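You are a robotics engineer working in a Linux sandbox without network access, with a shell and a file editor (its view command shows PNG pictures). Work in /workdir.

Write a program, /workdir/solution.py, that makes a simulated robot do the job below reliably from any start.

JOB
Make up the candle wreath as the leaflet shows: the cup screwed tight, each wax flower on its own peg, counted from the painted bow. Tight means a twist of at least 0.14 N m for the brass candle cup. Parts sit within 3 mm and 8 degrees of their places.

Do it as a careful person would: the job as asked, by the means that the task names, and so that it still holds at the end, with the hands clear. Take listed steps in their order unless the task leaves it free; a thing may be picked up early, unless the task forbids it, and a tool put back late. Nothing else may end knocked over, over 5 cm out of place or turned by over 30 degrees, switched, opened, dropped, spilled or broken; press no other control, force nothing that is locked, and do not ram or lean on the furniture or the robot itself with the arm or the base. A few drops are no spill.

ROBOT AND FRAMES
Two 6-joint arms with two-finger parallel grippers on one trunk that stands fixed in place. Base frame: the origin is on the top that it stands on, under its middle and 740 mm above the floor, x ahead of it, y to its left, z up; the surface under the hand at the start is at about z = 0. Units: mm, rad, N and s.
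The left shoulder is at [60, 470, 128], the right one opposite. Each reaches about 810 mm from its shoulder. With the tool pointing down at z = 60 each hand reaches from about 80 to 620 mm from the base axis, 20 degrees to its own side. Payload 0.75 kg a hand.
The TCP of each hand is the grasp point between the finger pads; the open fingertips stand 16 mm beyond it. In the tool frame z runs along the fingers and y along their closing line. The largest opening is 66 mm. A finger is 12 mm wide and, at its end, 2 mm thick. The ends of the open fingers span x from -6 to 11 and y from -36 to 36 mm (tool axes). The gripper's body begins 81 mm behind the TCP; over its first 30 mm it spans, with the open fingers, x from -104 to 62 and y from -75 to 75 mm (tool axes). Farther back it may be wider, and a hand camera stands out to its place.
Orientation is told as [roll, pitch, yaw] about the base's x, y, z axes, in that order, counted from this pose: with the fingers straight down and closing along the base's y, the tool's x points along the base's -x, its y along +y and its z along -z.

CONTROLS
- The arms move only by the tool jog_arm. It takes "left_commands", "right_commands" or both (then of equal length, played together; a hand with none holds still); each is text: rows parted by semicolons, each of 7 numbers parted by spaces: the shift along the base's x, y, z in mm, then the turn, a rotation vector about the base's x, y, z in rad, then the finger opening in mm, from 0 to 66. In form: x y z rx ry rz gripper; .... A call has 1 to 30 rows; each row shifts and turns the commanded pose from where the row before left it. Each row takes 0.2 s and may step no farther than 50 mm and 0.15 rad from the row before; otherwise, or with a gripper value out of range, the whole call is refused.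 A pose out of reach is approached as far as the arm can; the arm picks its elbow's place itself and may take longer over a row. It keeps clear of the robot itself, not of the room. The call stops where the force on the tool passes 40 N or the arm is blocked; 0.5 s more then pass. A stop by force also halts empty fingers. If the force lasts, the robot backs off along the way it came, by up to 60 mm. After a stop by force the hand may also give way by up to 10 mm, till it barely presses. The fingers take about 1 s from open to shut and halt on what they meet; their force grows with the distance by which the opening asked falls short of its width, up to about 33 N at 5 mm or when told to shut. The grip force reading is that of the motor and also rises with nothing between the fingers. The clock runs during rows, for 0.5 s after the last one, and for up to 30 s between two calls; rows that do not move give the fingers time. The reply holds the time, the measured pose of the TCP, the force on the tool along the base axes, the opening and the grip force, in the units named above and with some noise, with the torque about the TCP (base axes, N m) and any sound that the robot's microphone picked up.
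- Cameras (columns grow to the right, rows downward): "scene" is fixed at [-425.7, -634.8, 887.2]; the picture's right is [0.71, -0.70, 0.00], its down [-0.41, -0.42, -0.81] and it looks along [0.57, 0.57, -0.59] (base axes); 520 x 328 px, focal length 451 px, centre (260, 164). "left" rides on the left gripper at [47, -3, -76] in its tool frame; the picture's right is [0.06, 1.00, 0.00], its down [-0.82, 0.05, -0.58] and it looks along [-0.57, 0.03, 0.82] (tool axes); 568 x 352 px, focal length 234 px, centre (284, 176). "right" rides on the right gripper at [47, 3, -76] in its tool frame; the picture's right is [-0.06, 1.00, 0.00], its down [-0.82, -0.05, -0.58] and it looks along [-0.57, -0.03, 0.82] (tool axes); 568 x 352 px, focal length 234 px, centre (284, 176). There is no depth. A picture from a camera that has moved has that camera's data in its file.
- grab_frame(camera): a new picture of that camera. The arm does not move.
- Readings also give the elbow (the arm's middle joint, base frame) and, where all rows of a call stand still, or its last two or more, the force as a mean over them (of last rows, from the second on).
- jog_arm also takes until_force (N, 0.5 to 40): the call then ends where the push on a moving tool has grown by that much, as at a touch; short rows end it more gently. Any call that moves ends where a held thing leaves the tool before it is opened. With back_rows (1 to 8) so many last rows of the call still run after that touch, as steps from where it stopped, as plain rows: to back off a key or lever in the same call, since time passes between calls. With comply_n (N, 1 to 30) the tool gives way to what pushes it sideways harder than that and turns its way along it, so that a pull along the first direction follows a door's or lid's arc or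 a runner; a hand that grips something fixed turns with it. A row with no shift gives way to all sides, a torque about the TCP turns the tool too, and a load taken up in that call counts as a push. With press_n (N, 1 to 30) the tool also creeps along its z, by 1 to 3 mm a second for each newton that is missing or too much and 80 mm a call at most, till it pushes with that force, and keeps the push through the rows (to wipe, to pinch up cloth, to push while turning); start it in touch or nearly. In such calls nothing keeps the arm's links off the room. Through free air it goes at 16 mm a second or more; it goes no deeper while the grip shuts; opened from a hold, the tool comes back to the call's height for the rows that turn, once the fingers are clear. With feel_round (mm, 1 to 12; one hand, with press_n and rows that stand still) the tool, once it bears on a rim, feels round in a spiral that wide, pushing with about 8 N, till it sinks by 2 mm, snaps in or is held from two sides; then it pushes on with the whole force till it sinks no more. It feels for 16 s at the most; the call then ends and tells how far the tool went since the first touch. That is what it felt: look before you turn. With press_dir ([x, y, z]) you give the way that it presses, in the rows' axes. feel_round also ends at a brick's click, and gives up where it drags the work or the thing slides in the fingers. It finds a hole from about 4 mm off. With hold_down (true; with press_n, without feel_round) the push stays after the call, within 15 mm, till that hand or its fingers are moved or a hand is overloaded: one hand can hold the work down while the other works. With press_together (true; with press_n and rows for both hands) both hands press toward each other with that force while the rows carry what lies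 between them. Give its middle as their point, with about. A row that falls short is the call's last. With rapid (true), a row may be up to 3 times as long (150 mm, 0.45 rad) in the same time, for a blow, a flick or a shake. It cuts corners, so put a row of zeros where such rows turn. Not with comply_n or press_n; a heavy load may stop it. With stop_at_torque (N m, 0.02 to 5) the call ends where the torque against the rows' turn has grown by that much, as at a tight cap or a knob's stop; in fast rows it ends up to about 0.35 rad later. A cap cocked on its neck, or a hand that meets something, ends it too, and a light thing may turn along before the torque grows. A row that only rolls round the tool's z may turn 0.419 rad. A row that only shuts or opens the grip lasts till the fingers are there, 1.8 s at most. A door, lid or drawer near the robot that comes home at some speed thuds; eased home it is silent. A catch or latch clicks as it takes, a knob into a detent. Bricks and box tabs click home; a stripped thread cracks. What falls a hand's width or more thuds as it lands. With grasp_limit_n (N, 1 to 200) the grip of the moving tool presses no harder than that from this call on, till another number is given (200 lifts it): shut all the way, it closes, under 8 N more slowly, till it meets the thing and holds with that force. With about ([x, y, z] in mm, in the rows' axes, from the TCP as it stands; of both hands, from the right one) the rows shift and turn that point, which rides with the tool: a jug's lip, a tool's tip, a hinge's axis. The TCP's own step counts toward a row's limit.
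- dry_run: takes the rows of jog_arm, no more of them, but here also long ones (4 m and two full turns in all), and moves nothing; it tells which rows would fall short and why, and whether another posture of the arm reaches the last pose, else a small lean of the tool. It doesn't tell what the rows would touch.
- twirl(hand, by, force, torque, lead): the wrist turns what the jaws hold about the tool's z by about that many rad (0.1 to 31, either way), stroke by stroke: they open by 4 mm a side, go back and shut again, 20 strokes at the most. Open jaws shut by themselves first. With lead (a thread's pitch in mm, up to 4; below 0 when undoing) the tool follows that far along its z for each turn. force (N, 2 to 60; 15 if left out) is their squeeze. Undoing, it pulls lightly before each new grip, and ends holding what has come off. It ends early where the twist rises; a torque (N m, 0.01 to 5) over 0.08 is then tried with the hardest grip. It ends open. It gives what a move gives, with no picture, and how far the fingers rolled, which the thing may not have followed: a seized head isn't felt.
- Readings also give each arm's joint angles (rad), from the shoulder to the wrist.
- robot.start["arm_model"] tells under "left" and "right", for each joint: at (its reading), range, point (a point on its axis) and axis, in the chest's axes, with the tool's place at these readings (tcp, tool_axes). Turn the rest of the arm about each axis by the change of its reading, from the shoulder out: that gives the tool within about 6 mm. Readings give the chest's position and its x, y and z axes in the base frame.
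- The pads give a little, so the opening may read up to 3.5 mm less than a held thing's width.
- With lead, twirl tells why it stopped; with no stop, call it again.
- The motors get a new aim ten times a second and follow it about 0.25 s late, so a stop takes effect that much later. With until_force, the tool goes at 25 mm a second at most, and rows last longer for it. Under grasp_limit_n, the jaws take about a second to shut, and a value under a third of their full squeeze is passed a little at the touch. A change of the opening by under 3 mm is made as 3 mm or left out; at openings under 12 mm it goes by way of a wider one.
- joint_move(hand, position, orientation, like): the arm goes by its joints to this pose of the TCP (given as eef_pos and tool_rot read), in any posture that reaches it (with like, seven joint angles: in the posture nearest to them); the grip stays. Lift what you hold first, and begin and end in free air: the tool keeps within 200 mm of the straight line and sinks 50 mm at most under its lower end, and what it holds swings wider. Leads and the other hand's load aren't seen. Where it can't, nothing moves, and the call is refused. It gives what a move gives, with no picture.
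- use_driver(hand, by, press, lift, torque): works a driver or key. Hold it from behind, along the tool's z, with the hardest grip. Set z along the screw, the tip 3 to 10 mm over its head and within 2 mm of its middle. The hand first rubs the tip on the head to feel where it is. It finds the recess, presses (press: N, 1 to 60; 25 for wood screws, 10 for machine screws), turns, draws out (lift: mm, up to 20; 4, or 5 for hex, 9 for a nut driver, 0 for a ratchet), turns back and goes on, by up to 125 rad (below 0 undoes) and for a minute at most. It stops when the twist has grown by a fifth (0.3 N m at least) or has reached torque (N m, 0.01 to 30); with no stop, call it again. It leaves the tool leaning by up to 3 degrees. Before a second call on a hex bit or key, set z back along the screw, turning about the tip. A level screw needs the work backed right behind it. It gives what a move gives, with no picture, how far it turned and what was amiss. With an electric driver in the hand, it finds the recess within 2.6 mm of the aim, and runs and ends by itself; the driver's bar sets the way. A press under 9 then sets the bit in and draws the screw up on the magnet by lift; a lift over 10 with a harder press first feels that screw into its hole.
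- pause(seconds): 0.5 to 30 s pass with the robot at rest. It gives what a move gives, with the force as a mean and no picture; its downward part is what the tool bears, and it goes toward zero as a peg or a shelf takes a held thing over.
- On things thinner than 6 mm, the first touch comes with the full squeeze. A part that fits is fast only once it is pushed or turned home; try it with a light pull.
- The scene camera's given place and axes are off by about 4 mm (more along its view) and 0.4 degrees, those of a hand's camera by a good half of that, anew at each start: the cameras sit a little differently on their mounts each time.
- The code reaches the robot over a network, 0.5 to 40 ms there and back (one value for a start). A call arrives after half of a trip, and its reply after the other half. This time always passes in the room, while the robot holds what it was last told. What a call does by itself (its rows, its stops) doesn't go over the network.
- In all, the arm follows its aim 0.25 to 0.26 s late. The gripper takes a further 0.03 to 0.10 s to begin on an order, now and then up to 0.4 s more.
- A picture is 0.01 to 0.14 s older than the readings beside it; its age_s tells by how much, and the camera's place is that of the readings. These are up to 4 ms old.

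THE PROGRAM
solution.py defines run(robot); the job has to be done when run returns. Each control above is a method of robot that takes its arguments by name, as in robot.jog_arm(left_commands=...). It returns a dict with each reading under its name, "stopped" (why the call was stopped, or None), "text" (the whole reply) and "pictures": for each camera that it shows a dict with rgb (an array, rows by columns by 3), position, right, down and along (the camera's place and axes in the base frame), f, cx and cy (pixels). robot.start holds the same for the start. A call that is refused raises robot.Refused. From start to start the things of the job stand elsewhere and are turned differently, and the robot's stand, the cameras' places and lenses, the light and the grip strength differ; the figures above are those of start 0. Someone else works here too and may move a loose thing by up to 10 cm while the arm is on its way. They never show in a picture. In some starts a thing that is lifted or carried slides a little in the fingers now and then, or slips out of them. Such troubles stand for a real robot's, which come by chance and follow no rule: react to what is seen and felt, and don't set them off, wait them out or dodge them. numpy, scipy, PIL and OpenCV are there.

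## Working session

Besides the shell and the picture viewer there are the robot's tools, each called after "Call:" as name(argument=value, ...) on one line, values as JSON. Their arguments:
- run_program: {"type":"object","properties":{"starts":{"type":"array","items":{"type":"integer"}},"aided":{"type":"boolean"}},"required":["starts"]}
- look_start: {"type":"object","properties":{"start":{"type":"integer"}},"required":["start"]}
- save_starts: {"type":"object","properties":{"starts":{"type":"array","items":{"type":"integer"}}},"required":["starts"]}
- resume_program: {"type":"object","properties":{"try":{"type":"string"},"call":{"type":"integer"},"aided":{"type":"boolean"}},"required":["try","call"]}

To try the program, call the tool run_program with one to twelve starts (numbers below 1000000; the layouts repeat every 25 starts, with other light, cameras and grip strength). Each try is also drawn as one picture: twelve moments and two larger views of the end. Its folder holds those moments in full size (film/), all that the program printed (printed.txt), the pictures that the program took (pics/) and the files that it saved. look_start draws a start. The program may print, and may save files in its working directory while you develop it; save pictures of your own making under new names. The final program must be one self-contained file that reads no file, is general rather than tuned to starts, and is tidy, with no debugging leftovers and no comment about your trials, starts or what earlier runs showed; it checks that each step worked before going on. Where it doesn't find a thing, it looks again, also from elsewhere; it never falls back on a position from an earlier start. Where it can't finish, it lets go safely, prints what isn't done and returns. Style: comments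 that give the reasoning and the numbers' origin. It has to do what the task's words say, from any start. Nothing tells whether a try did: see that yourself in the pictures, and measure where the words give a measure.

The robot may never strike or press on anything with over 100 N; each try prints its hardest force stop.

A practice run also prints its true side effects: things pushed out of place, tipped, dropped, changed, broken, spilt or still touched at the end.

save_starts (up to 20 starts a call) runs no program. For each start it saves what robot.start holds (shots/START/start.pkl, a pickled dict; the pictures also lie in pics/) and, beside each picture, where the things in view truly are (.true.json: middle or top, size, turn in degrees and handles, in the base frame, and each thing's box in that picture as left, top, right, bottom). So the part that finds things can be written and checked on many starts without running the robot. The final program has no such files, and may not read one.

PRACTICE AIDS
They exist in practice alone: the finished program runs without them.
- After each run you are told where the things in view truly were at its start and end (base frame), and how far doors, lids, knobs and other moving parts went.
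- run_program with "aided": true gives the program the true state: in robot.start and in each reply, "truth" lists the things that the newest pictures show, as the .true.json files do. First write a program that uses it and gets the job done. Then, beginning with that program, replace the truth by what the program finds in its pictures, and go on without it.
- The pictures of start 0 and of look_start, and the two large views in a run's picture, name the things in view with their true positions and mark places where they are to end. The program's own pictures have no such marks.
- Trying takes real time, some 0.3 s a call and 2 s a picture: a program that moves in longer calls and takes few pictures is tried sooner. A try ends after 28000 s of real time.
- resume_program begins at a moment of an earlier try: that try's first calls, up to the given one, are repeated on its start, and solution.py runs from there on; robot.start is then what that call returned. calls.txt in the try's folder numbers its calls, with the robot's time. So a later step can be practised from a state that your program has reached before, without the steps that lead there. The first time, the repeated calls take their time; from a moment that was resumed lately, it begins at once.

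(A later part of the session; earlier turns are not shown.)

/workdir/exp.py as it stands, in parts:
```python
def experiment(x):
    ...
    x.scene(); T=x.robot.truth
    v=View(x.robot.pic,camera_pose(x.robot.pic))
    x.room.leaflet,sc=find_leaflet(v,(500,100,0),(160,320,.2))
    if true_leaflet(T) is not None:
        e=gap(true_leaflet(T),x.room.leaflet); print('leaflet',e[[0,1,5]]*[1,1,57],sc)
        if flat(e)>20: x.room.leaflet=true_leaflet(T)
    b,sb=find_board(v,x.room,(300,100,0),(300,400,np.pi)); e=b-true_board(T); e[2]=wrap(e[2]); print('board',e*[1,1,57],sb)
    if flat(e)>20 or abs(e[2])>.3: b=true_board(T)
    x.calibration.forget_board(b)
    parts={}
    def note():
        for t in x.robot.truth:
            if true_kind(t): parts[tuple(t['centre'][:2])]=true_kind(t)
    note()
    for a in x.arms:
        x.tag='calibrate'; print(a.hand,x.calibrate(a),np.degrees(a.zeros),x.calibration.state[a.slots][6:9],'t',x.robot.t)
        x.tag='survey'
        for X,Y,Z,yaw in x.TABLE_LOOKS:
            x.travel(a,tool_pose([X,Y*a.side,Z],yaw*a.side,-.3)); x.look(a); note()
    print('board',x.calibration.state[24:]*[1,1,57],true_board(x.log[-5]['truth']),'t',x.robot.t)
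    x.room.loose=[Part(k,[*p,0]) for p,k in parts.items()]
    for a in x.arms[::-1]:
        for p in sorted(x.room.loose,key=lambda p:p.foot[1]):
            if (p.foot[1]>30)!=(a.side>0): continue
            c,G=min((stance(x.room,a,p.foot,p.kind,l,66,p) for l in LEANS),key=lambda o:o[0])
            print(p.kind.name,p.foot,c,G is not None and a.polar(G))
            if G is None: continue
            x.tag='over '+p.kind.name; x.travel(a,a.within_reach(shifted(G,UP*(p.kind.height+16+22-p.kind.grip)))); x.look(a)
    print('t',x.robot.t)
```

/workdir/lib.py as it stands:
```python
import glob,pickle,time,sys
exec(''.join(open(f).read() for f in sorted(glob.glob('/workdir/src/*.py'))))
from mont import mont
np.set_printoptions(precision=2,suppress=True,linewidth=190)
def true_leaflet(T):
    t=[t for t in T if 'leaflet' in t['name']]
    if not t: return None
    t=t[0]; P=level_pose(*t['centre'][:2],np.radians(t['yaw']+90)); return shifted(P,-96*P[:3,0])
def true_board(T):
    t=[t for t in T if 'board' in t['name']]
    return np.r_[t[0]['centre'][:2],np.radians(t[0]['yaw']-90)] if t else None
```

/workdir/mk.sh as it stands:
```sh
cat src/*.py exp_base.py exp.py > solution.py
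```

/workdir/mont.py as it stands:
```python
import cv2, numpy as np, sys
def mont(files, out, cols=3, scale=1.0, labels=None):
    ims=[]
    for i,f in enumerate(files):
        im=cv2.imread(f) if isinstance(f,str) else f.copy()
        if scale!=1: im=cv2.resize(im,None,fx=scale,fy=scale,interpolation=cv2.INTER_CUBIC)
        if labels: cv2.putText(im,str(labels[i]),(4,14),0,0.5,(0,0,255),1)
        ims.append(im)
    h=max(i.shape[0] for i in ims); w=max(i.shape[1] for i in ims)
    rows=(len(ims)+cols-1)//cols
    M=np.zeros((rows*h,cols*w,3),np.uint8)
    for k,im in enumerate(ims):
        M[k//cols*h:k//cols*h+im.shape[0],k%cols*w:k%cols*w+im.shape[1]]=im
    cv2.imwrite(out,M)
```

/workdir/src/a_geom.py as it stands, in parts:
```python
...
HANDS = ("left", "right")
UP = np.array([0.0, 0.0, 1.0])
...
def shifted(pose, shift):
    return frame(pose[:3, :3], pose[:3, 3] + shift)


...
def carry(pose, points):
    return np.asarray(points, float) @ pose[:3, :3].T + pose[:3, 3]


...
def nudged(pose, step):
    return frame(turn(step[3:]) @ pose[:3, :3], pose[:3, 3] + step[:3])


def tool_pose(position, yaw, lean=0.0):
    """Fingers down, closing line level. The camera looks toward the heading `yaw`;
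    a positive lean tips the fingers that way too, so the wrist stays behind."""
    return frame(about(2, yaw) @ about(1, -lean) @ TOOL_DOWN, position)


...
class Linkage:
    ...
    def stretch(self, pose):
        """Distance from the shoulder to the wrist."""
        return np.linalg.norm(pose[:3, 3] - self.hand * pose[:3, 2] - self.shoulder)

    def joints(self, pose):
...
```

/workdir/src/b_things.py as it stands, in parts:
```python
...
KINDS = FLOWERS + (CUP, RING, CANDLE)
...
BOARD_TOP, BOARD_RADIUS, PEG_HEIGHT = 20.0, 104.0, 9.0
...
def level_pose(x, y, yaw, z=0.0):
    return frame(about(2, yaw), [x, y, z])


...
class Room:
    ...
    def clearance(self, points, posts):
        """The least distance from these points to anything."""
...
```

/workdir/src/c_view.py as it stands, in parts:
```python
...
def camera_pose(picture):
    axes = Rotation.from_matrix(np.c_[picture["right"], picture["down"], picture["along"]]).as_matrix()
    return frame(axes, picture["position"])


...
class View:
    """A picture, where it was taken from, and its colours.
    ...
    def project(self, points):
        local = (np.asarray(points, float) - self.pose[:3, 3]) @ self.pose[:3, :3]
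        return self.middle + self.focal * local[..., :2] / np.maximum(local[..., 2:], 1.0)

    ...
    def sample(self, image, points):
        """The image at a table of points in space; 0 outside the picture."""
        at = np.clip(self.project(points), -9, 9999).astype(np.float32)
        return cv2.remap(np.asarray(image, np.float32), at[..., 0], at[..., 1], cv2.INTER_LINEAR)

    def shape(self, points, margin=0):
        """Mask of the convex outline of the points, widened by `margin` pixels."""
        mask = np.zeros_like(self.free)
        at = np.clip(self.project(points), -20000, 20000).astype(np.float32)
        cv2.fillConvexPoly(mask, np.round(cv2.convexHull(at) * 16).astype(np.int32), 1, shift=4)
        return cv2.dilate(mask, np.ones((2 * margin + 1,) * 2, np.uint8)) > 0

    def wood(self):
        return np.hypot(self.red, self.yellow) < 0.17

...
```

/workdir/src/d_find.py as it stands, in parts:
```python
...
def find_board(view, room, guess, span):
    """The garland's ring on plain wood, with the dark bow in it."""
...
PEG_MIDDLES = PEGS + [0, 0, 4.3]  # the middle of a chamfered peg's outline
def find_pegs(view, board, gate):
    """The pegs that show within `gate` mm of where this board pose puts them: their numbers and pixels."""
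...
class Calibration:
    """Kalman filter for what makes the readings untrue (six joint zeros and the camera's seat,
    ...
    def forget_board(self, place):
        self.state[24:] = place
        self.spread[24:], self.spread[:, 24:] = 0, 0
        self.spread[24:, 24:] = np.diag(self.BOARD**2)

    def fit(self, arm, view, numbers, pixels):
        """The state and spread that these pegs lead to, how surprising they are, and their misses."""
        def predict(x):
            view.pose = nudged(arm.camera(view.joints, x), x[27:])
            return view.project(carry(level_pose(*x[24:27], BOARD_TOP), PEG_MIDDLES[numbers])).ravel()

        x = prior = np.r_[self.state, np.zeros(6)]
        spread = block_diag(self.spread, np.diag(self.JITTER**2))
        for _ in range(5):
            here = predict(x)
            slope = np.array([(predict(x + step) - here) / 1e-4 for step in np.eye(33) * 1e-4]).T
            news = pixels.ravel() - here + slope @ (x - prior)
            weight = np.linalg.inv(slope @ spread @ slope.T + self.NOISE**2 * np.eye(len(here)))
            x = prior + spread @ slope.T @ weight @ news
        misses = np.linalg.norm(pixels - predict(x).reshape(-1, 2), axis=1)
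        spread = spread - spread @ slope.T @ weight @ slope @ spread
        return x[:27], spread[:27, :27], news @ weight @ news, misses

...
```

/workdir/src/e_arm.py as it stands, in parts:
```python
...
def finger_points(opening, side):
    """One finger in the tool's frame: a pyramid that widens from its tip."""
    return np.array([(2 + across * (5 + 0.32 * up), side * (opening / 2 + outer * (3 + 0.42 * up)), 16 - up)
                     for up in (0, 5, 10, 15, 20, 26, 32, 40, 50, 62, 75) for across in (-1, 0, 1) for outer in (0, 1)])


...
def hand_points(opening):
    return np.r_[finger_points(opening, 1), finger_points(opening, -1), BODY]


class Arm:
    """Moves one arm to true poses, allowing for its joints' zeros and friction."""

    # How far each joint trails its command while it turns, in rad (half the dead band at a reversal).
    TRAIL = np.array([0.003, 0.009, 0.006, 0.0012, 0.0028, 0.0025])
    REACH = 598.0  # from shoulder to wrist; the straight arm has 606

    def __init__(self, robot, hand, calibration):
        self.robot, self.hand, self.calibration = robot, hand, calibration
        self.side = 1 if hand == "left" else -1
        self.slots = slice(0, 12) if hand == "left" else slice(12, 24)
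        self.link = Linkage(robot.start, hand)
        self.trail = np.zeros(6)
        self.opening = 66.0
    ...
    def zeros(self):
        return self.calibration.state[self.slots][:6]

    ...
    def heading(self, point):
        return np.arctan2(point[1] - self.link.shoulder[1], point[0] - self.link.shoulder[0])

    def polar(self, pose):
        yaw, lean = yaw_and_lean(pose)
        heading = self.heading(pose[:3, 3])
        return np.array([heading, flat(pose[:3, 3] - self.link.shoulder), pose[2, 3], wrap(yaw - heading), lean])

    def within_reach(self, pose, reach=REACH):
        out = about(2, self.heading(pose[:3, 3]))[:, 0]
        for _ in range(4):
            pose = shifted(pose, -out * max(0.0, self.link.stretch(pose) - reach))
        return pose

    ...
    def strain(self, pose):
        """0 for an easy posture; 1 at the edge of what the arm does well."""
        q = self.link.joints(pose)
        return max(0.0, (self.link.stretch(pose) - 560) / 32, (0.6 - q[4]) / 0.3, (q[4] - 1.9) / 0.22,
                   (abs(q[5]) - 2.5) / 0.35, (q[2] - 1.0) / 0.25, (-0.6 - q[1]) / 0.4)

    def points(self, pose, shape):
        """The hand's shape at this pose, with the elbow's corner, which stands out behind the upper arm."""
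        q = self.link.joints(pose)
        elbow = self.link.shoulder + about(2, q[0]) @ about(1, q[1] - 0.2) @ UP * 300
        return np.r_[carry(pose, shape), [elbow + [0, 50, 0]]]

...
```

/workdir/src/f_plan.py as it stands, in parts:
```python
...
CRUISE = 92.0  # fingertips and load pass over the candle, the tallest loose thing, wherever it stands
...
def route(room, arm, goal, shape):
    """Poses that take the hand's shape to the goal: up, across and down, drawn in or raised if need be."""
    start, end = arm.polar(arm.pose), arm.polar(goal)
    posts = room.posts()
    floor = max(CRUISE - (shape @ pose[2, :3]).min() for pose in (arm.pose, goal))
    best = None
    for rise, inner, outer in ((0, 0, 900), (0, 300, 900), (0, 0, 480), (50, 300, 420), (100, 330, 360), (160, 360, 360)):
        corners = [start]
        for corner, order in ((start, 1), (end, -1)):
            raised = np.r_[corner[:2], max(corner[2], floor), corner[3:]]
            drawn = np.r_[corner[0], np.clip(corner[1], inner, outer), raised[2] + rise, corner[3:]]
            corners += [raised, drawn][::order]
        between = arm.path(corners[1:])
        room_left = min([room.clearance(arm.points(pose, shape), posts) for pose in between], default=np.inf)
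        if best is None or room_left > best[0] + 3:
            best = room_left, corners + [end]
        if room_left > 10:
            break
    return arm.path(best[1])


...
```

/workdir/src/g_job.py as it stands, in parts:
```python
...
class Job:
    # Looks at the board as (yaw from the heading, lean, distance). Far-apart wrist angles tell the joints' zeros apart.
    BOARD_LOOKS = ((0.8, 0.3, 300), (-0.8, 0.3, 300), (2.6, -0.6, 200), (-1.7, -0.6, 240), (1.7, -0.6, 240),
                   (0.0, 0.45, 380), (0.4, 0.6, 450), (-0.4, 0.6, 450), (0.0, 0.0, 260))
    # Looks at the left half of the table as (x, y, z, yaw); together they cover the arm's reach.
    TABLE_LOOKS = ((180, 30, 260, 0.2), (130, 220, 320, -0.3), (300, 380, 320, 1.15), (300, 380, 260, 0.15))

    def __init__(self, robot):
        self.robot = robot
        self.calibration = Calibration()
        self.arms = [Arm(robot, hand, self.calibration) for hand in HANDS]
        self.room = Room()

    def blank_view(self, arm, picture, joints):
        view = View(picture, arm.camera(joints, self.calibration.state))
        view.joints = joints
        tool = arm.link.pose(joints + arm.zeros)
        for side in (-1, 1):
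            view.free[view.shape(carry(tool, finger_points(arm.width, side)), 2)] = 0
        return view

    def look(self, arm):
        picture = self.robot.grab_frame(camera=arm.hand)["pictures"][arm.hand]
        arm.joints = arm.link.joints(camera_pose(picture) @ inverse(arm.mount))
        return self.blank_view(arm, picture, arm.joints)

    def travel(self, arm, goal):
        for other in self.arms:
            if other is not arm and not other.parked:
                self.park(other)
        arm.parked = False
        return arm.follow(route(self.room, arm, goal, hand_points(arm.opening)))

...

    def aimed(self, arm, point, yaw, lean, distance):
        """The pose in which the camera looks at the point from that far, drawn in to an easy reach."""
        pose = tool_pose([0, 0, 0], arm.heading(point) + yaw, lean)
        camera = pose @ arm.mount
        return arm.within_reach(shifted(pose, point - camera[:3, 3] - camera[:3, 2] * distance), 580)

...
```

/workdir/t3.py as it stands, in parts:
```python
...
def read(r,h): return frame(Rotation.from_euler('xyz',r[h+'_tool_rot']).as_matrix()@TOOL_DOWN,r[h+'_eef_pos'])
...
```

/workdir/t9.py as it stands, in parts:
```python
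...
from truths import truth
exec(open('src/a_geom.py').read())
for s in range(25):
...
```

Call:
run_program(starts=[0,2], aided=true)

```text
start 0: the program ran to its end; ended at 133 s after 77 calls; force stops 0; side effects: none; picture: runs/011_start0/film.png
truly, at the start (base frame, mm): wreath board middle [354.0, 106.0, 15.0], turned -179.0 degrees; wreath rose middle [205.0, 11.0, 20.0], turned -162.0 degrees; wreath succulent middle [291.0, -203.0, 15.0], turned 44.0 degrees; wreath peony middle [296.0, -44.0, 16.0], turned 154.0 degrees; wreath daisy middle [210.0, 518.0, 10.0], turned -37.0 degrees; wreath succulent middle [418.0, 292.0, 15.0], turned 100.0 degrees; wreath rose middle [332.0, -272.0, 20.0], turned -70.0 degrees; wreath blossom middle [358.0, 291.0, 12.0], turned 71.0 degrees; wreath succulent middle [188.0, -96.0, 15.0], turned -13.0 degrees; wreath peony middle [358.0, 421.0, 16.0], turned 23.0 degrees; pillar candle middle [379.0, -194.0, 39.0], turned 146.0 degrees; china drip ring middle [532.0, 320.0, 6.0], turned -78.0 degrees; brass candle cup middle [174.0, 176.0, 13.0], turned -23.0 degrees; candle wreath leaflet middle [579.0, 53.0, 133.0], turned -91.0 degrees
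truly, at the end (base frame, mm): wreath board middle [354.0, 106.0, 15.0], turned -179.0 degrees; wreath rose middle [205.0, 11.0, 20.0], turned -162.0 degrees; wreath succulent middle [291.0, -203.0, 15.0], turned 44.0 degrees; wreath peony middle [296.0, -44.0, 16.0], turned 154.0 degrees; wreath daisy middle [210.0, 518.0, 10.0], turned -37.0 degrees; wreath succulent middle [418.0, 292.0, 15.0], turned 100.0 degrees; wreath rose middle [332.0, -272.0, 20.0], turned -70.0 degrees; wreath blossom middle [358.0, 291.0, 12.0], turned 71.0 degrees; wreath succulent middle [188.0, -96.0, 15.0], turned -13.0 degrees; wreath peony middle [358.0, 421.0, 16.0], turned 23.0 degrees; pillar candle middle [379.0, -194.0, 39.0], turned 146.0 degrees; china drip ring middle [532.0, 320.0, 6.0], turned -78.0 degrees; brass candle cup middle [174.0, 176.0, 13.0], turned -23.0 degrees; tall upright middle [415.0, -487.0, 107.0], turned -90.0 degrees; short upright middle [365.0, -487.0, 65.0], turned -90.0 degrees; tall upright middle [415.0, -543.0, 107.0], turned -90.0 degrees
-1.    0.   -0.07] 1.07 [1 2 3 4 6 7 8]
     fit 7 14.9 0.65
  look left 0.0 0.45 380 9.0 -123 0.01
  look left 0.4 0.6 450 9.0 -12 0.0
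  look left -0.4 0.6 450 9.0 -56 0.0
  look left 0.0 0.0 260 9.0 63 0.0
    board [4.   1.   0.12] 1.03 [0 1 3 4 5 6 7 8]
     fit 8 6.0 0.41
left 5 [ 0.01  0.26 -0.47  2.12  0.9  -0.53] [ 1.15 -1.45 -0.91] t 36.2
  look right 0.8 0.3 300 9.0 84 0.0
    board [-8.   15.    0.03] 0.82 [0 1 2 3 4 5 6 7 8]
     fit 9 5.5 0.26
  look right -0.8 0.3 300 9.0 98 0.0
    board [-6.   -1.   -0.05] 1.02 [0 1 2 3 4 5 6 8]
     fit 8 6.7 0.35
  look right 2.6 -0.6 200 7.0 87 0.62
    board [-2.   0.  -0.1] 0.82 [1 2 3 4 6 7 8]
     fit 7 6.2 0.46
  look right -1.7 -0.6 240 6.0 127 0.63
   # 34 jog_arm 69.9 None ['right hand out of reach, approached as far as the arm can: row 14 (row 14: joint 5 at its end (1 is at the shoulder); short by 4.0 mm and 0.07 rad)']
   # 35 jog_arm 70.8 None ['right hand out of reach, approached as far as the arm can: row 1 (row 1: joint 5 at its end (1 is at the shoulder); short by 12.0 mm and 0.122 rad)']
    board [-1.    1.   -0.22] 0.41 [1 2]
  look right 1.7 -0.6 240 7.0 127 0.63
    board [0. 0. 1.] 0.67 []
  look right 0.0 0.45 380 9.0 145 0.0
    board [ 1.   -1.    0.13] 0.93 [0 1 2 3 4 5 6 7 8]
     fit 9 7.5 0.35
  look right 0.4 0.6 450 9.0 137 0.0
    board [ 2.   -4.    0.98] 0.59 [0 1 3 4 5]
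     fit 5 33318.1 31.74
     fit 5 632.9 5.83
  look right -0.4 0.6 450 9.0 63 0.0
    board [-1.    3.   -0.83] 0.62 [0 1 2 3 4 5]
     fit 6 14.9 0.32
right 5 [ 0.22  0.28 -0.3  -1.55  1.67  2.34] [-1.2  -0.4   0.39] t 84.6
board [352.77 105.71  90.2 ] [354.   106.    -4.69] t 95.0
rose [ 332. -272.    0.] 0.0 [  0.63 336.27  18.5    0.     0.  ]
succulent [ 291. -203.    0.] 0.040000000000000036 [  0.86 352.93  18.5   -0.2    0.  ]
candle [ 379. -194.    0.] 0.0 [  0.71 421.67  50.     0.     0.  ]
succulent [188. -96.   0.] 0.0 [  1.24 395.23  18.5    0.     0.  ]
peony [296. -44.   0.] 0.0 [  1.07 486.91  18.5    0.     0.  ]
rose [205.  11.   0.] 0.0 [  1.28 502.32  18.5    0.     0.  ]
cup [174. 176.   0.] 0.0 [ -1.2  315.26  27.     0.     0.  ]
blossom [358. 291.   0.] 0.0 [ -0.54 347.46  18.5    0.     0.  ]
succulent [418. 292.   0.] 0.020000000000000018 [ -0.46 399.63  18.5   -0.1    0.  ]
drip ring [532. 320.   0.] 1.06 [ -0.31 495.07  18.5    1.7   -0.3 ]
peony [358. 421.   0.] 0.0 [ -0.16 301.8   18.5    0.     0.  ]
daisy [210. 518.   0.] 0.0 [  0.31 157.3   18.5    0.     0.  ]
t 133.0

start 2: the program ran to its end; ended at 106 s after 62 calls; force stops 0; side effects: none; picture: runs/011_start2/film.png
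truly, at the start (base frame, mm): wreath board middle [298.0, 253.0, 15.0], turned -2.0 degrees; wreath rose middle [449.0, 496.0, 20.0], turned -128.0 degrees; wreath succulent middle [508.0, -5.0, 15.0], turned 29.0 degrees; wreath peony middle [363.0, -139.0, 16.0], turned -25.0 degrees; wreath daisy middle [470.0, 425.0, 10.0], turned -6.0 degrees; wreath succulent middle [154.0, 625.0, 15.0], turned -98.0 degrees; wreath rose middle [295.0, 2.0, 20.0], turned 37.0 degrees; wreath blossom middle [306.0, 654.0, 12.0], turned 172.0 degrees; wreath succulent middle [470.0, 126.0, 15.0], turned -167.0 degrees; wreath peony middle [243.0, 486.0, 16.0], turned 163.0 degrees; pillar candle middle [234.0, -73.0, 39.0], turned 45.0 degrees; china drip ring middle [380.0, 595.0, 6.0], turned 74.0 degrees; brass candle cup middle [195.0, 27.0, 13.0], turned -27.0 degrees; tall upright middle [465.0, -393.0, 107.0], turned -90.0 degrees; short upright middle [415.0, -393.0, 65.0], turned -90.0 degrees; tall upright middle [465.0, -337.0, 107.0], turned -90.0 degrees
truly, at the end (base frame, mm): wreath board middle [298.0, 253.0, 15.0], turned -2.0 degrees; wreath rose middle [449.0, 496.0, 20.0], turned -128.0 degrees; wreath succulent middle [508.0, -5.0, 15.0], turned 29.0 degrees; wreath peony middle [363.0, -139.0, 16.0], turned -25.0 degrees; wreath daisy middle [470.0, 425.0, 10.0], turned -6.0 degrees; wreath rose middle [295.0, 2.0, 20.0], turned 37.0 degrees; wreath blossom middle [306.0, 654.0, 12.0], turned 172.0 degrees; wreath succulent middle [470.0, 126.0, 15.0], turned -167.0 degrees; wreath peony middle [243.0, 486.0, 16.0], turned 163.0 degrees; pillar candle middle [234.0, -73.0, 39.0], turned 45.0 degrees; china drip ring middle [380.0, 595.0, 6.0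], turned 74.0 degrees; brass candle cup middle [195.0, 27.0, 13.0], turned -27.0 degrees; tall upright middle [465.0, -393.0, 107.0], turned -90.0 degrees; short upright middle [415.0, -393.0, 65.0], turned -90.0 degrees; header sign middle [290.0, -350.0, 31.0], turned -90.0 degrees; tall upright middle [465.0, -337.0, 107.0], turned -90.0 degrees
board [-2.    6.    6.03] 1.0041319131851196
  look left 0.8 0.3 300 9.0 40 0.0
    board [-12.    17.    -0.23] 0.77 [0 1 2 3 4 5 6 7 8]
     fit 9 8.4 0.37
  look left -0.8 0.3 300 9.0 -51 0.0
  look left 2.6 -0.6 200 7.0 -24 0.0
  look left -1.7 -0.6 240 8.0 48 0.0
    board [ 8.    1.   -0.05] 0.94 [2 3 4 5 7 8]
     fit 6 5.9 0.43
  look left 1.7 -0.6 240 7.78125 35 0.0
    board [ 2.   -1.   -0.05] 1.01 [2 3 4 5 6 7 8]
     fit 7 10.3 0.42
  look left 0.0 0.45 380 9.0 -27 1.3
  look left 0.4 0.6 450 9.0 -128 0.13
  look left -0.4 0.6 450 9.0 7 0.0
  look left 0.0 0.0 260 9.0 -31 0.0
left 3 [ 0.08 -0.21  0.02 -2.5  -1.07 -1.31] [-0.18  0.69  0.28] t 23.1
  look right 0.8 0.3 300 7.0 116 0.63
    board [-12.  19.   0.] 0.74 [0 3 4 5 6 7 8]
     fit 7 5.0 0.2
  look right -0.8 0.3 300 5.0 96 0.63
  look right 2.6 -0.6 200 6.0 86 0.63
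    board [ 2.  -2.   0.1] 0.75 [0 5 6 8]
  look right -1.7 -0.6 240 4.0 126 0.63
  look right 1.7 -0.6 240 4.0 107 0.63
  look right 0.0 0.45 380 9.0 111 0.0
   # 24 jog_arm 51.6 None ['right hand out of reach, approached as far as the arm can: row 13 (row 13: the arm is stretched; short by 5.0 mm and 0.07 rad)']
    board [ 2.   -3.   -0.08] 0.58 [0 1 2]
  look right 0.4 0.6 450 9.0 218 0.0
    board [ 4.   -4.    0.05] 0.69 [0 1 2 3 4 5 6 7 8]
     fit 9 5.0 0.29
  look right -0.4 0.6 450 9.0 -20 0.0
  look right 0.0 0.0 260 9.0 128 0.63
    board [ 3.   -4.   -0.05] 1.07 [0 1 2 3 4 5 6 7 8]
     fit 9 9.1 0.4
right 3 [ 0.96  0.35 -0.24 -2.99 -1.75  1.73] [2.54 1.4  0.17] t 56.8
board [302.69 253.56 -90.85] [298.   253.    -1.61] t 67.8
peony [ 363. -139.    0.] 0.0 [  0.83 448.74  18.5    0.     0.  ]
candle [234. -73.   0.] 0.0 [  1.16 433.46  50.     0.     0.  ]
succulent [508.  -5.   0.] 1.6507028374265638 [  0.8  645.7   18.5    0.     0.45]
rose [295.   2.   0.] 0.0 [  1.11 527.27  18.5    0.     0.  ]
cup [195.  27.   0.] 0.0 [  1.31 515.01  27.     0.     0.  ]
succulent [470. 126.   0.] 0.0 [ -0.7 535.2  18.5   0.    0. ]
daisy [470. 425.   0.] 0.05999999999999997 [ -0.11 412.46  18.5   -0.3    0.  ]
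peony [243. 486.   0.] 0.0 [  0.09 183.7   18.5    0.     0.  ]
rose [449. 496.   0.] 0.05999999999999997 [  0.07 389.87  18.5   -0.3    0.  ]
drip ring [380. 595.   0.] 0.0 [  0.37 343.55  18.5    0.     0.  ]
succulent [154. 625.   0.] 0.0 [  1.03 181.28  18.5    0.     0.  ]
blossom [306. 654.   0.] 0.0 [  0.64 307.2   18.5    0.     0.  ]
t 106.3
```

```bash
cd /workdir; cat >> lib.py <<'E'
def load(run):
    D=pickle.load(open(f'/workdir/runs/{run}/log.pkl','rb'))
    for l in D['log']: l['pic']['rgb']=cv2.imdecode(l['pic']['rgb'],1)
    return D
def true_kind(t):
    for k in KINDS[::-1]:
        if t['name'].endswith(k.name): return k
class Fake:
    def __init__(s,start): s.start=start
def job_of(D):
    j=Job(Fake(D['start'])); j.calibration.state=D['state']; j.calibration.spread=D['spread']; return j
def view_of(j,l,final=True):
    if l['hand']=='scene': return View(l['pic'],camera_pose(l['pic']))
    a=j.arms[HANDS.index(l['hand'])]; a.width=l['width']; a.joints=l['joints']
    v=j.blank_view(a,l['pic'],l['joints'])
    if not final: v.pose=l['pose']
    return v
E
python3 -c "
from lib import *
D=load('011_start0'); L=D['log']
mont([l['pic']['rgb'][...,::-1] for l in L[:22]],'v/a.png',4,0.8,[l['tag']+' '+l['hand'] for l in L])
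"
```

```text
(no output)
```

View /workdir/v/a.png

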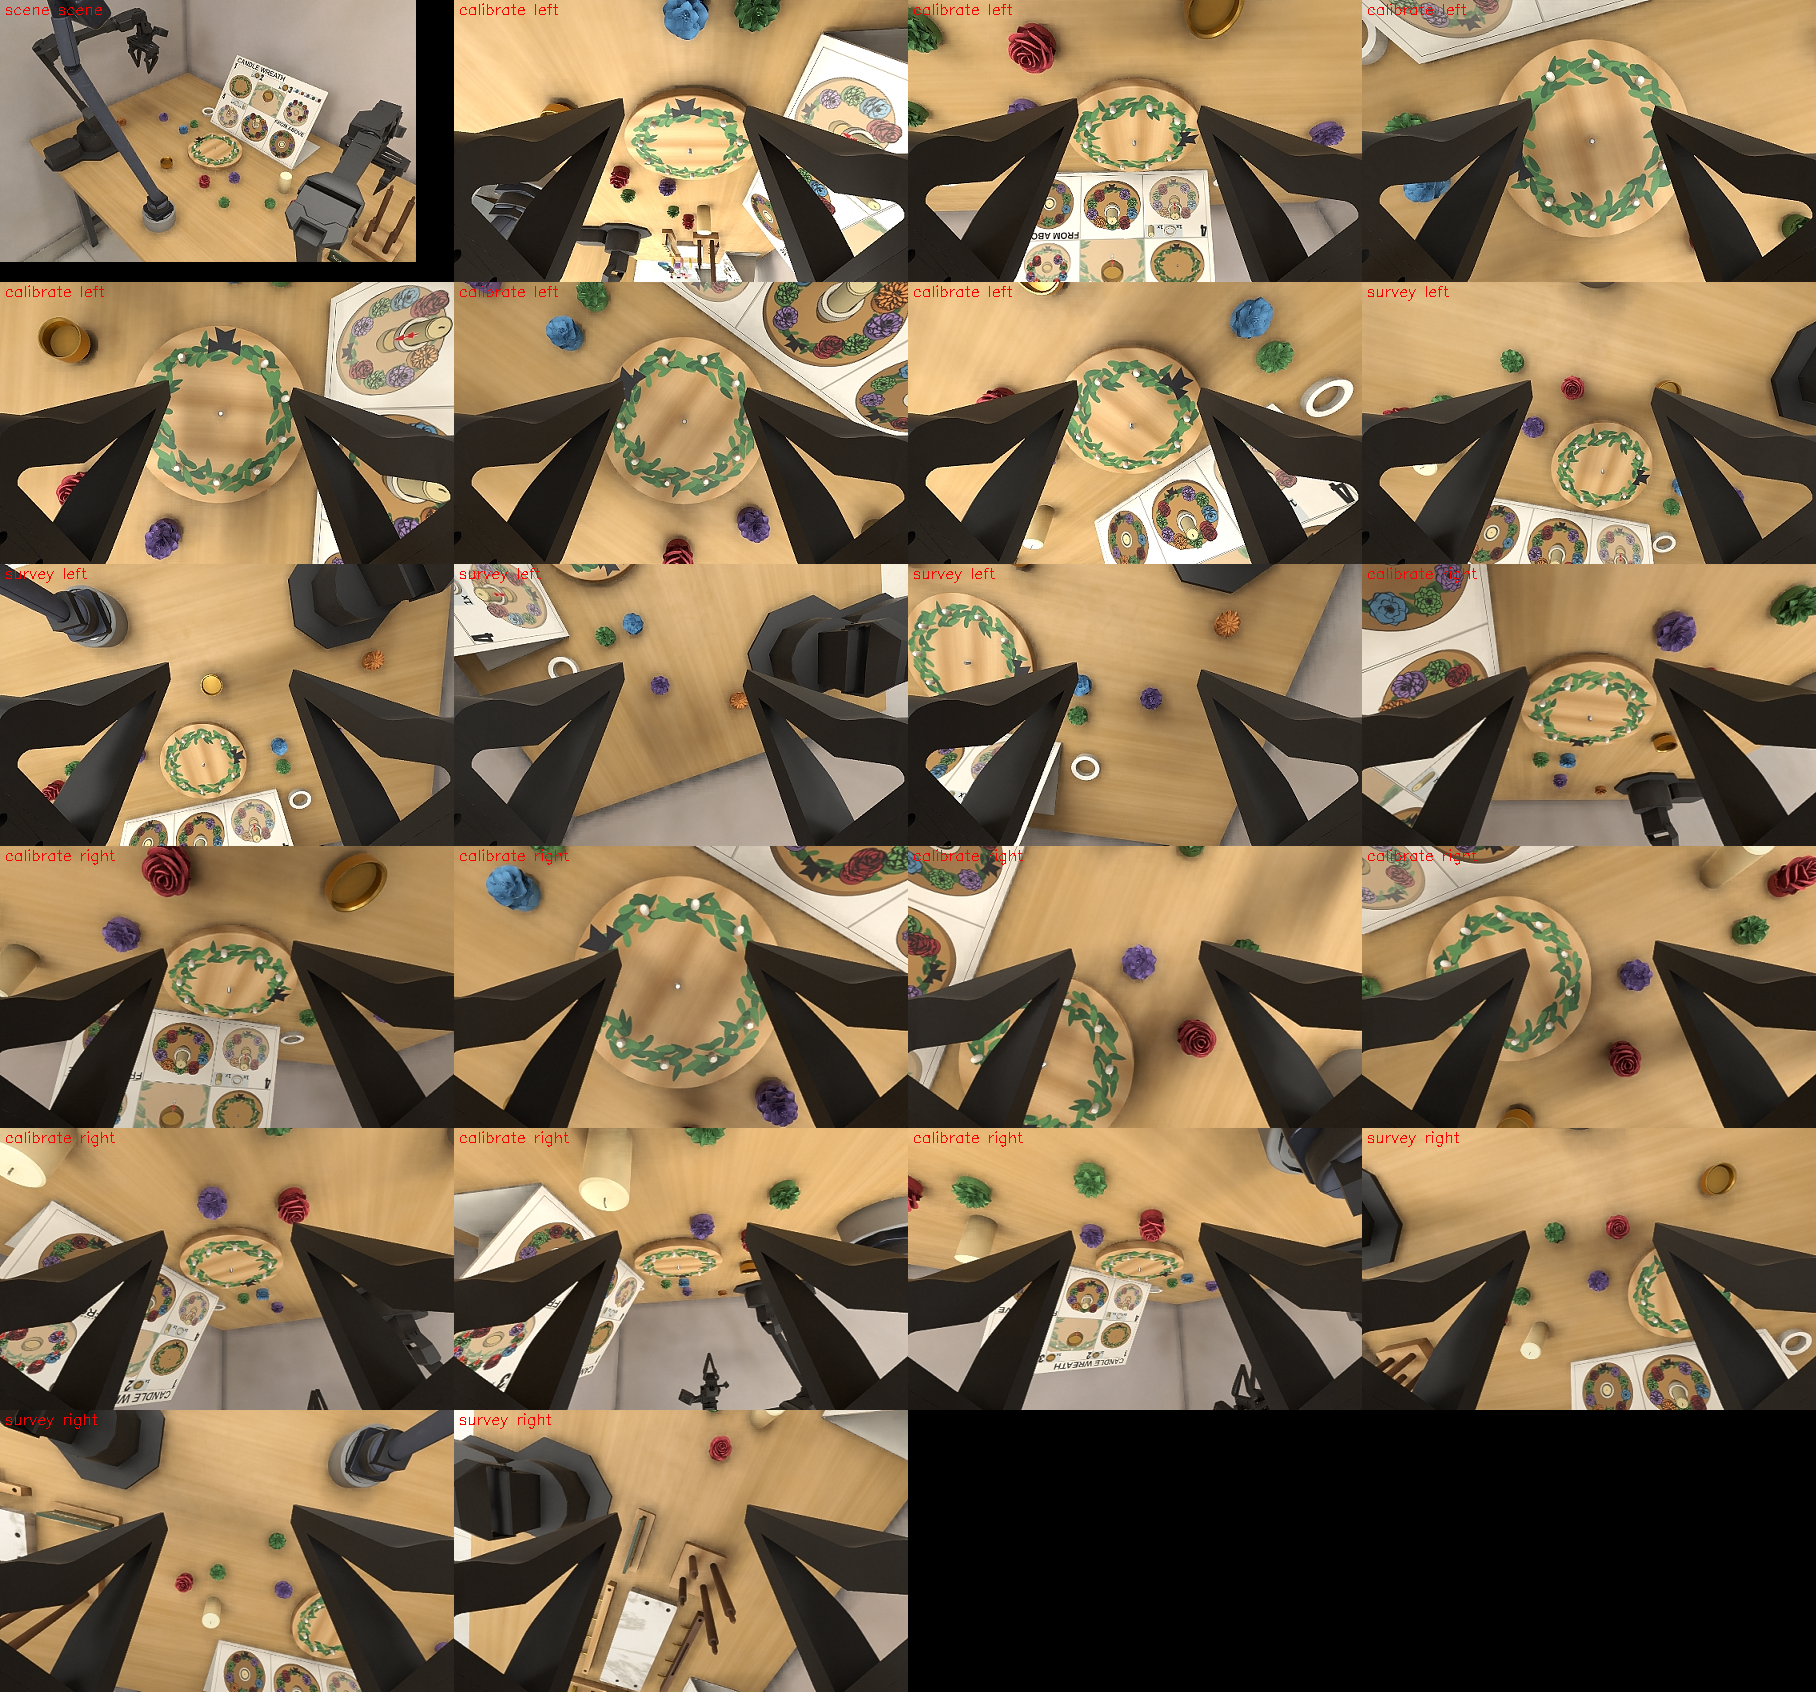

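```bash
cd /workdir; python3 - <<'E'
import re
s=open('src/d_find.py').read()
a=s.index('    def fit(self, arm, view')
s=s[:a]+'''    def linearised(self, arm, view, numbers, x):
        """Where these pegs would show under the state and jitter x, and how that changes with x."""
        def predict(x):
            view.pose = nudged(arm.camera(view.joints, x), x[27:])
            return view.project(carry(level_pose(*x[24:27], BOARD_TOP), PEG_MIDDLES[numbers])).ravel()

        here = predict(x)
        slope = np.array([(predict(x + step) - here) / 1e-4 for step in np.eye(33) * 1e-4]).T
        view.pose = arm.camera(view.joints, self.state)
        noise = (slope[:, 27:] * self.JITTER**2) @ slope[:, 27:].T + self.NOISE**2 * np.eye(len(here))
        return here, slope[:, :27], noise

    def information(self, arm, view, numbers):
        """What a picture of these pegs would add to the inverse of the spread."""
        _, slope, noise = self.linearised(arm, view, numbers, np.r_[self.state, np.zeros(6)])
        return slope.T @ np.linalg.solve(noise, slope)

    def learn(self, arm, view, numbers, pixels):
        """Takes in the pegs of one picture, unless too few of them agree with what is known."""
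        while len(numbers) >= 5:
            state = self.state
            for _ in range(4):
                here, slope, noise = self.linearised(arm, view, numbers, np.r_[state, np.zeros(6)])
                news = pixels.ravel() - here + slope @ (state - self.state)
                weight = np.linalg.inv(slope @ self.spread @ slope.T + noise)
                gain = self.spread @ slope.T @ weight
                state = self.state + gain @ news
            odd = (np.abs(weight @ news) / np.sqrt(np.diag(weight))).reshape(-1, 2).max(1)  # in spreads
            print("     fit", len(numbers), round(news @ weight @ news, 1), odd.max().round(2))
            if odd.max() < 3.5 and news @ weight @ news < 80:  # chance gives about 2 for each peg
                self.state, self.spread = state, self.spread - gain @ slope @ self.spread
                view.pose = arm.camera(view.joints, self.state)
                return True
            numbers, pixels = (np.delete(a, odd.argmax(), axis=0) for a in (numbers, pixels))
        return False
'''
open('src/d_find.py','w').write(s)

s=open('src/g_job.py').read()
a=s.index('    def aimed(')
s=s[:a]+'''    def board_looks(self, arm):
        """Five safe poses from which the pegs tell most about the arm's calibration."""
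        board, posts, options = self.room.board, self.room.posts(), []
        pegs = carry(board, PEG_MIDDLES)
        view = View(self.robot.start["pictures"][arm.hand], arm.mount)
        view.hide_fingers(np.eye(4), 66, margin=8)
        for yaw, lean, distance in itertools.product(np.linspace(-2.6, 2.6, 9), (-0.6, -0.3, 0, 0.3), (210, 280, 360)):
            pose = tool_pose([0, 0, 0], arm.heading(board[:3, 3]) + yaw, lean)
            camera = pose @ arm.mount
            pose = shifted(pose, board[:3, 3] - camera[:3, 3] - camera[:3, 2] * distance)
            pose = arm.within_reach(shifted(pose, UP * max(0, CRUISE + 35 - pose[2, 3])), 575)
            view.pose, view.joints = pose @ arm.mount, arm.link.joints(pose) - arm.zeros
            numbers = np.flatnonzero(view.sample(view.free, pegs[None])[0] > 0.9)
            # Before calibration the hand may be 30 mm from where it is read.
            if len(numbers) > 5 and arm.strain(pose) < 0.7 and self.room.clearance(arm.points(pose, OPEN_HAND), posts) > 30:
                options.append((pose, self.calibration.information(arm, view, numbers)))
        known, chosen = np.linalg.inv(self.calibration.spread), []
        print("  options", len(options))
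        while options and len(chosen) < 5:
            pose, information = options.pop(np.argmax([np.linalg.slogdet(known + o[1])[1] for o in options]))
            known = known + information
            chosen.append(pose)
        return sorted(chosen, key=lambda pose: arm.polar(pose)[3])

    def learn(self, arm, view):
        """Improves the calibration from the pegs in this view. True if they fitted."""
        # 50 mm allow for the uncalibrated hand; less than half a peg's pitch of yaw keeps the count right.
        seen, score = find_board(view, self.room, self.calibration.state[24:], (48, 48, 0))
        numbers, pixels = find_pegs(view, level_pose(*seen, BOARD_TOP), 18)
        print("    board", (seen - self.calibration.state[24:]) * [1, 1, 57], round(score, 2), numbers)
        learnt = self.calibration.learn(arm, view, numbers, pixels)
        self.room.board = level_pose(*self.calibration.state[24:], BOARD_TOP)
        return learnt

    def calibrate(self, arm):
        good = 0
        for pose in self.board_looks(arm):
            print("  look", arm.polar(pose))
            self.travel(arm, pose)
            good += self.learn(arm, self.look(arm))
        return good
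'''
a=s.index('    # Looks at the board as'); b=s.index('    # Looks at the left half')
s=s[:a]+s[b:]
s=s.replace('''        tool = arm.link.pose(joints + arm.zeros)
        for side in (-1, 1):
            view.free[view.shape(carry(tool, finger_points(arm.width, side)), 2)] = 0
''','''        view.hide_fingers(arm.link.pose(joints + arm.zeros), arm.width)
''')
open('src/g_job.py','w').write(s)

s=open('src/c_view.py').read()
s=s.replace('''    def wood(self):''','''    def hide_fingers(self, tool, opening, margin=2):
        for side in (-1, 1):
            self.free[self.shape(carry(tool, finger_points(opening, side)), margin)] = 0

    def wood(self):''')
open('src/c_view.py','w').write(s)
s=open('src/e_arm.py').read()
s=s.replace('REACH = 598.0','REACH = 592.0').replace('(self.link.stretch(pose) - 560) / 32','(self.link.stretch(pose) - 555) / 32')
s=s.replace('''

class Arm:''','''

OPEN_HAND = hand_points(66.0)


class Arm:''',1)
open('src/e_arm.py','w').write(s)
s=open('src/f_plan.py').read()
s=s.replace('''        room_left = min([room.clearance(arm.points(pose, shape), posts) for pose in between], default=np.inf)
''','''        room_left = min([min(room.clearance(arm.points(pose, shape), posts), (1.3 - arm.strain(pose)) * 100)
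                         for pose in between], default=np.inf)
''')
open('src/f_plan.py','w').write(s)
s=open('src/a_geom.py').read()
s='import itertools\n\n'+s
open('src/a_geom.py','w').write(s)
s=open('exp.py').read()
s=s.replace("x.calibration.forget_board(b)","x.calibration.forget_board(b); x.room.board=level_pose(*b,BOARD_TOP)")
s=s.replace("x.look(a); note()","x.learn(a,x.look(a)); note()")
s=s.replace("print(p.kind.name,p.foot,c,G is not None and a.polar(G))","")
open('exp.py','w').write(s)
E
sh mk.sh; python3 -c "
from lib import *
for r in ('011_start0','011_start2'):
    D=load(r); j=job_of(D); T=D['log'][0]['truth']; j.calibration=Calibration(); j.calibration.forget_board(true_board(T)); j.room.board=level_pose(*true_board(T),20); j.room.leaflet=true_leaflet(T)
    for a in j.arms:
        a.calibration=j.calibration; t=time.time()
        for p in j.board_looks(a): print(a.polar(p))
        print(time.time()-t)
"
```

```text
  options 82
[ -0.79 488.78 127.    -2.7    0.3 ]
[ -0.88 471.6  141.8   -2.62  -0.6 ]
[ -0.75 389.58 127.    -0.8    0.3 ]
[ -1.05 396.32 127.     0.81   0.3 ]
[ -0.91 470.43 141.8    1.32  -0.6 ]
0.35518980026245117
  options 47
[  1.16 562.87 133.13  -2.01  -0.3 ]
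[  1.11 547.   127.    -0.01   0.3 ]
[  1.11 481.53 133.13  -0.01  -0.3 ]
[  0.95 546.51 127.     1.45   0.3 ]
[  1.09 580.02 140.87   1.96  -0.6 ]
0.20087957382202148
  options 53
[ -0.48 366.22 127.    -2.2    0.3 ]
[ -0.73 316.73 140.77  -1.31  -0.6 ]
[ -0.32 214.91 133.97  -1.07   0.3 ]
[ -0.76 324.8  140.77   1.32  -0.6 ]
[ -1.05 314.72 127.     1.61   0.3 ]
0.2461686134338379
  options 21
[  1.35 489.1  275.77  -2.05  -0.3 ]
[  1.26 550.98 210.1   -1.96  -0.6 ]
[  1.26 601.79 127.    -0.     0.3 ]
[  1.24 579.71 140.15   1.96  -0.6 ]
[  1.25 641.14 140.15   2.61  -0.6 ]
0.11290764808654785
```

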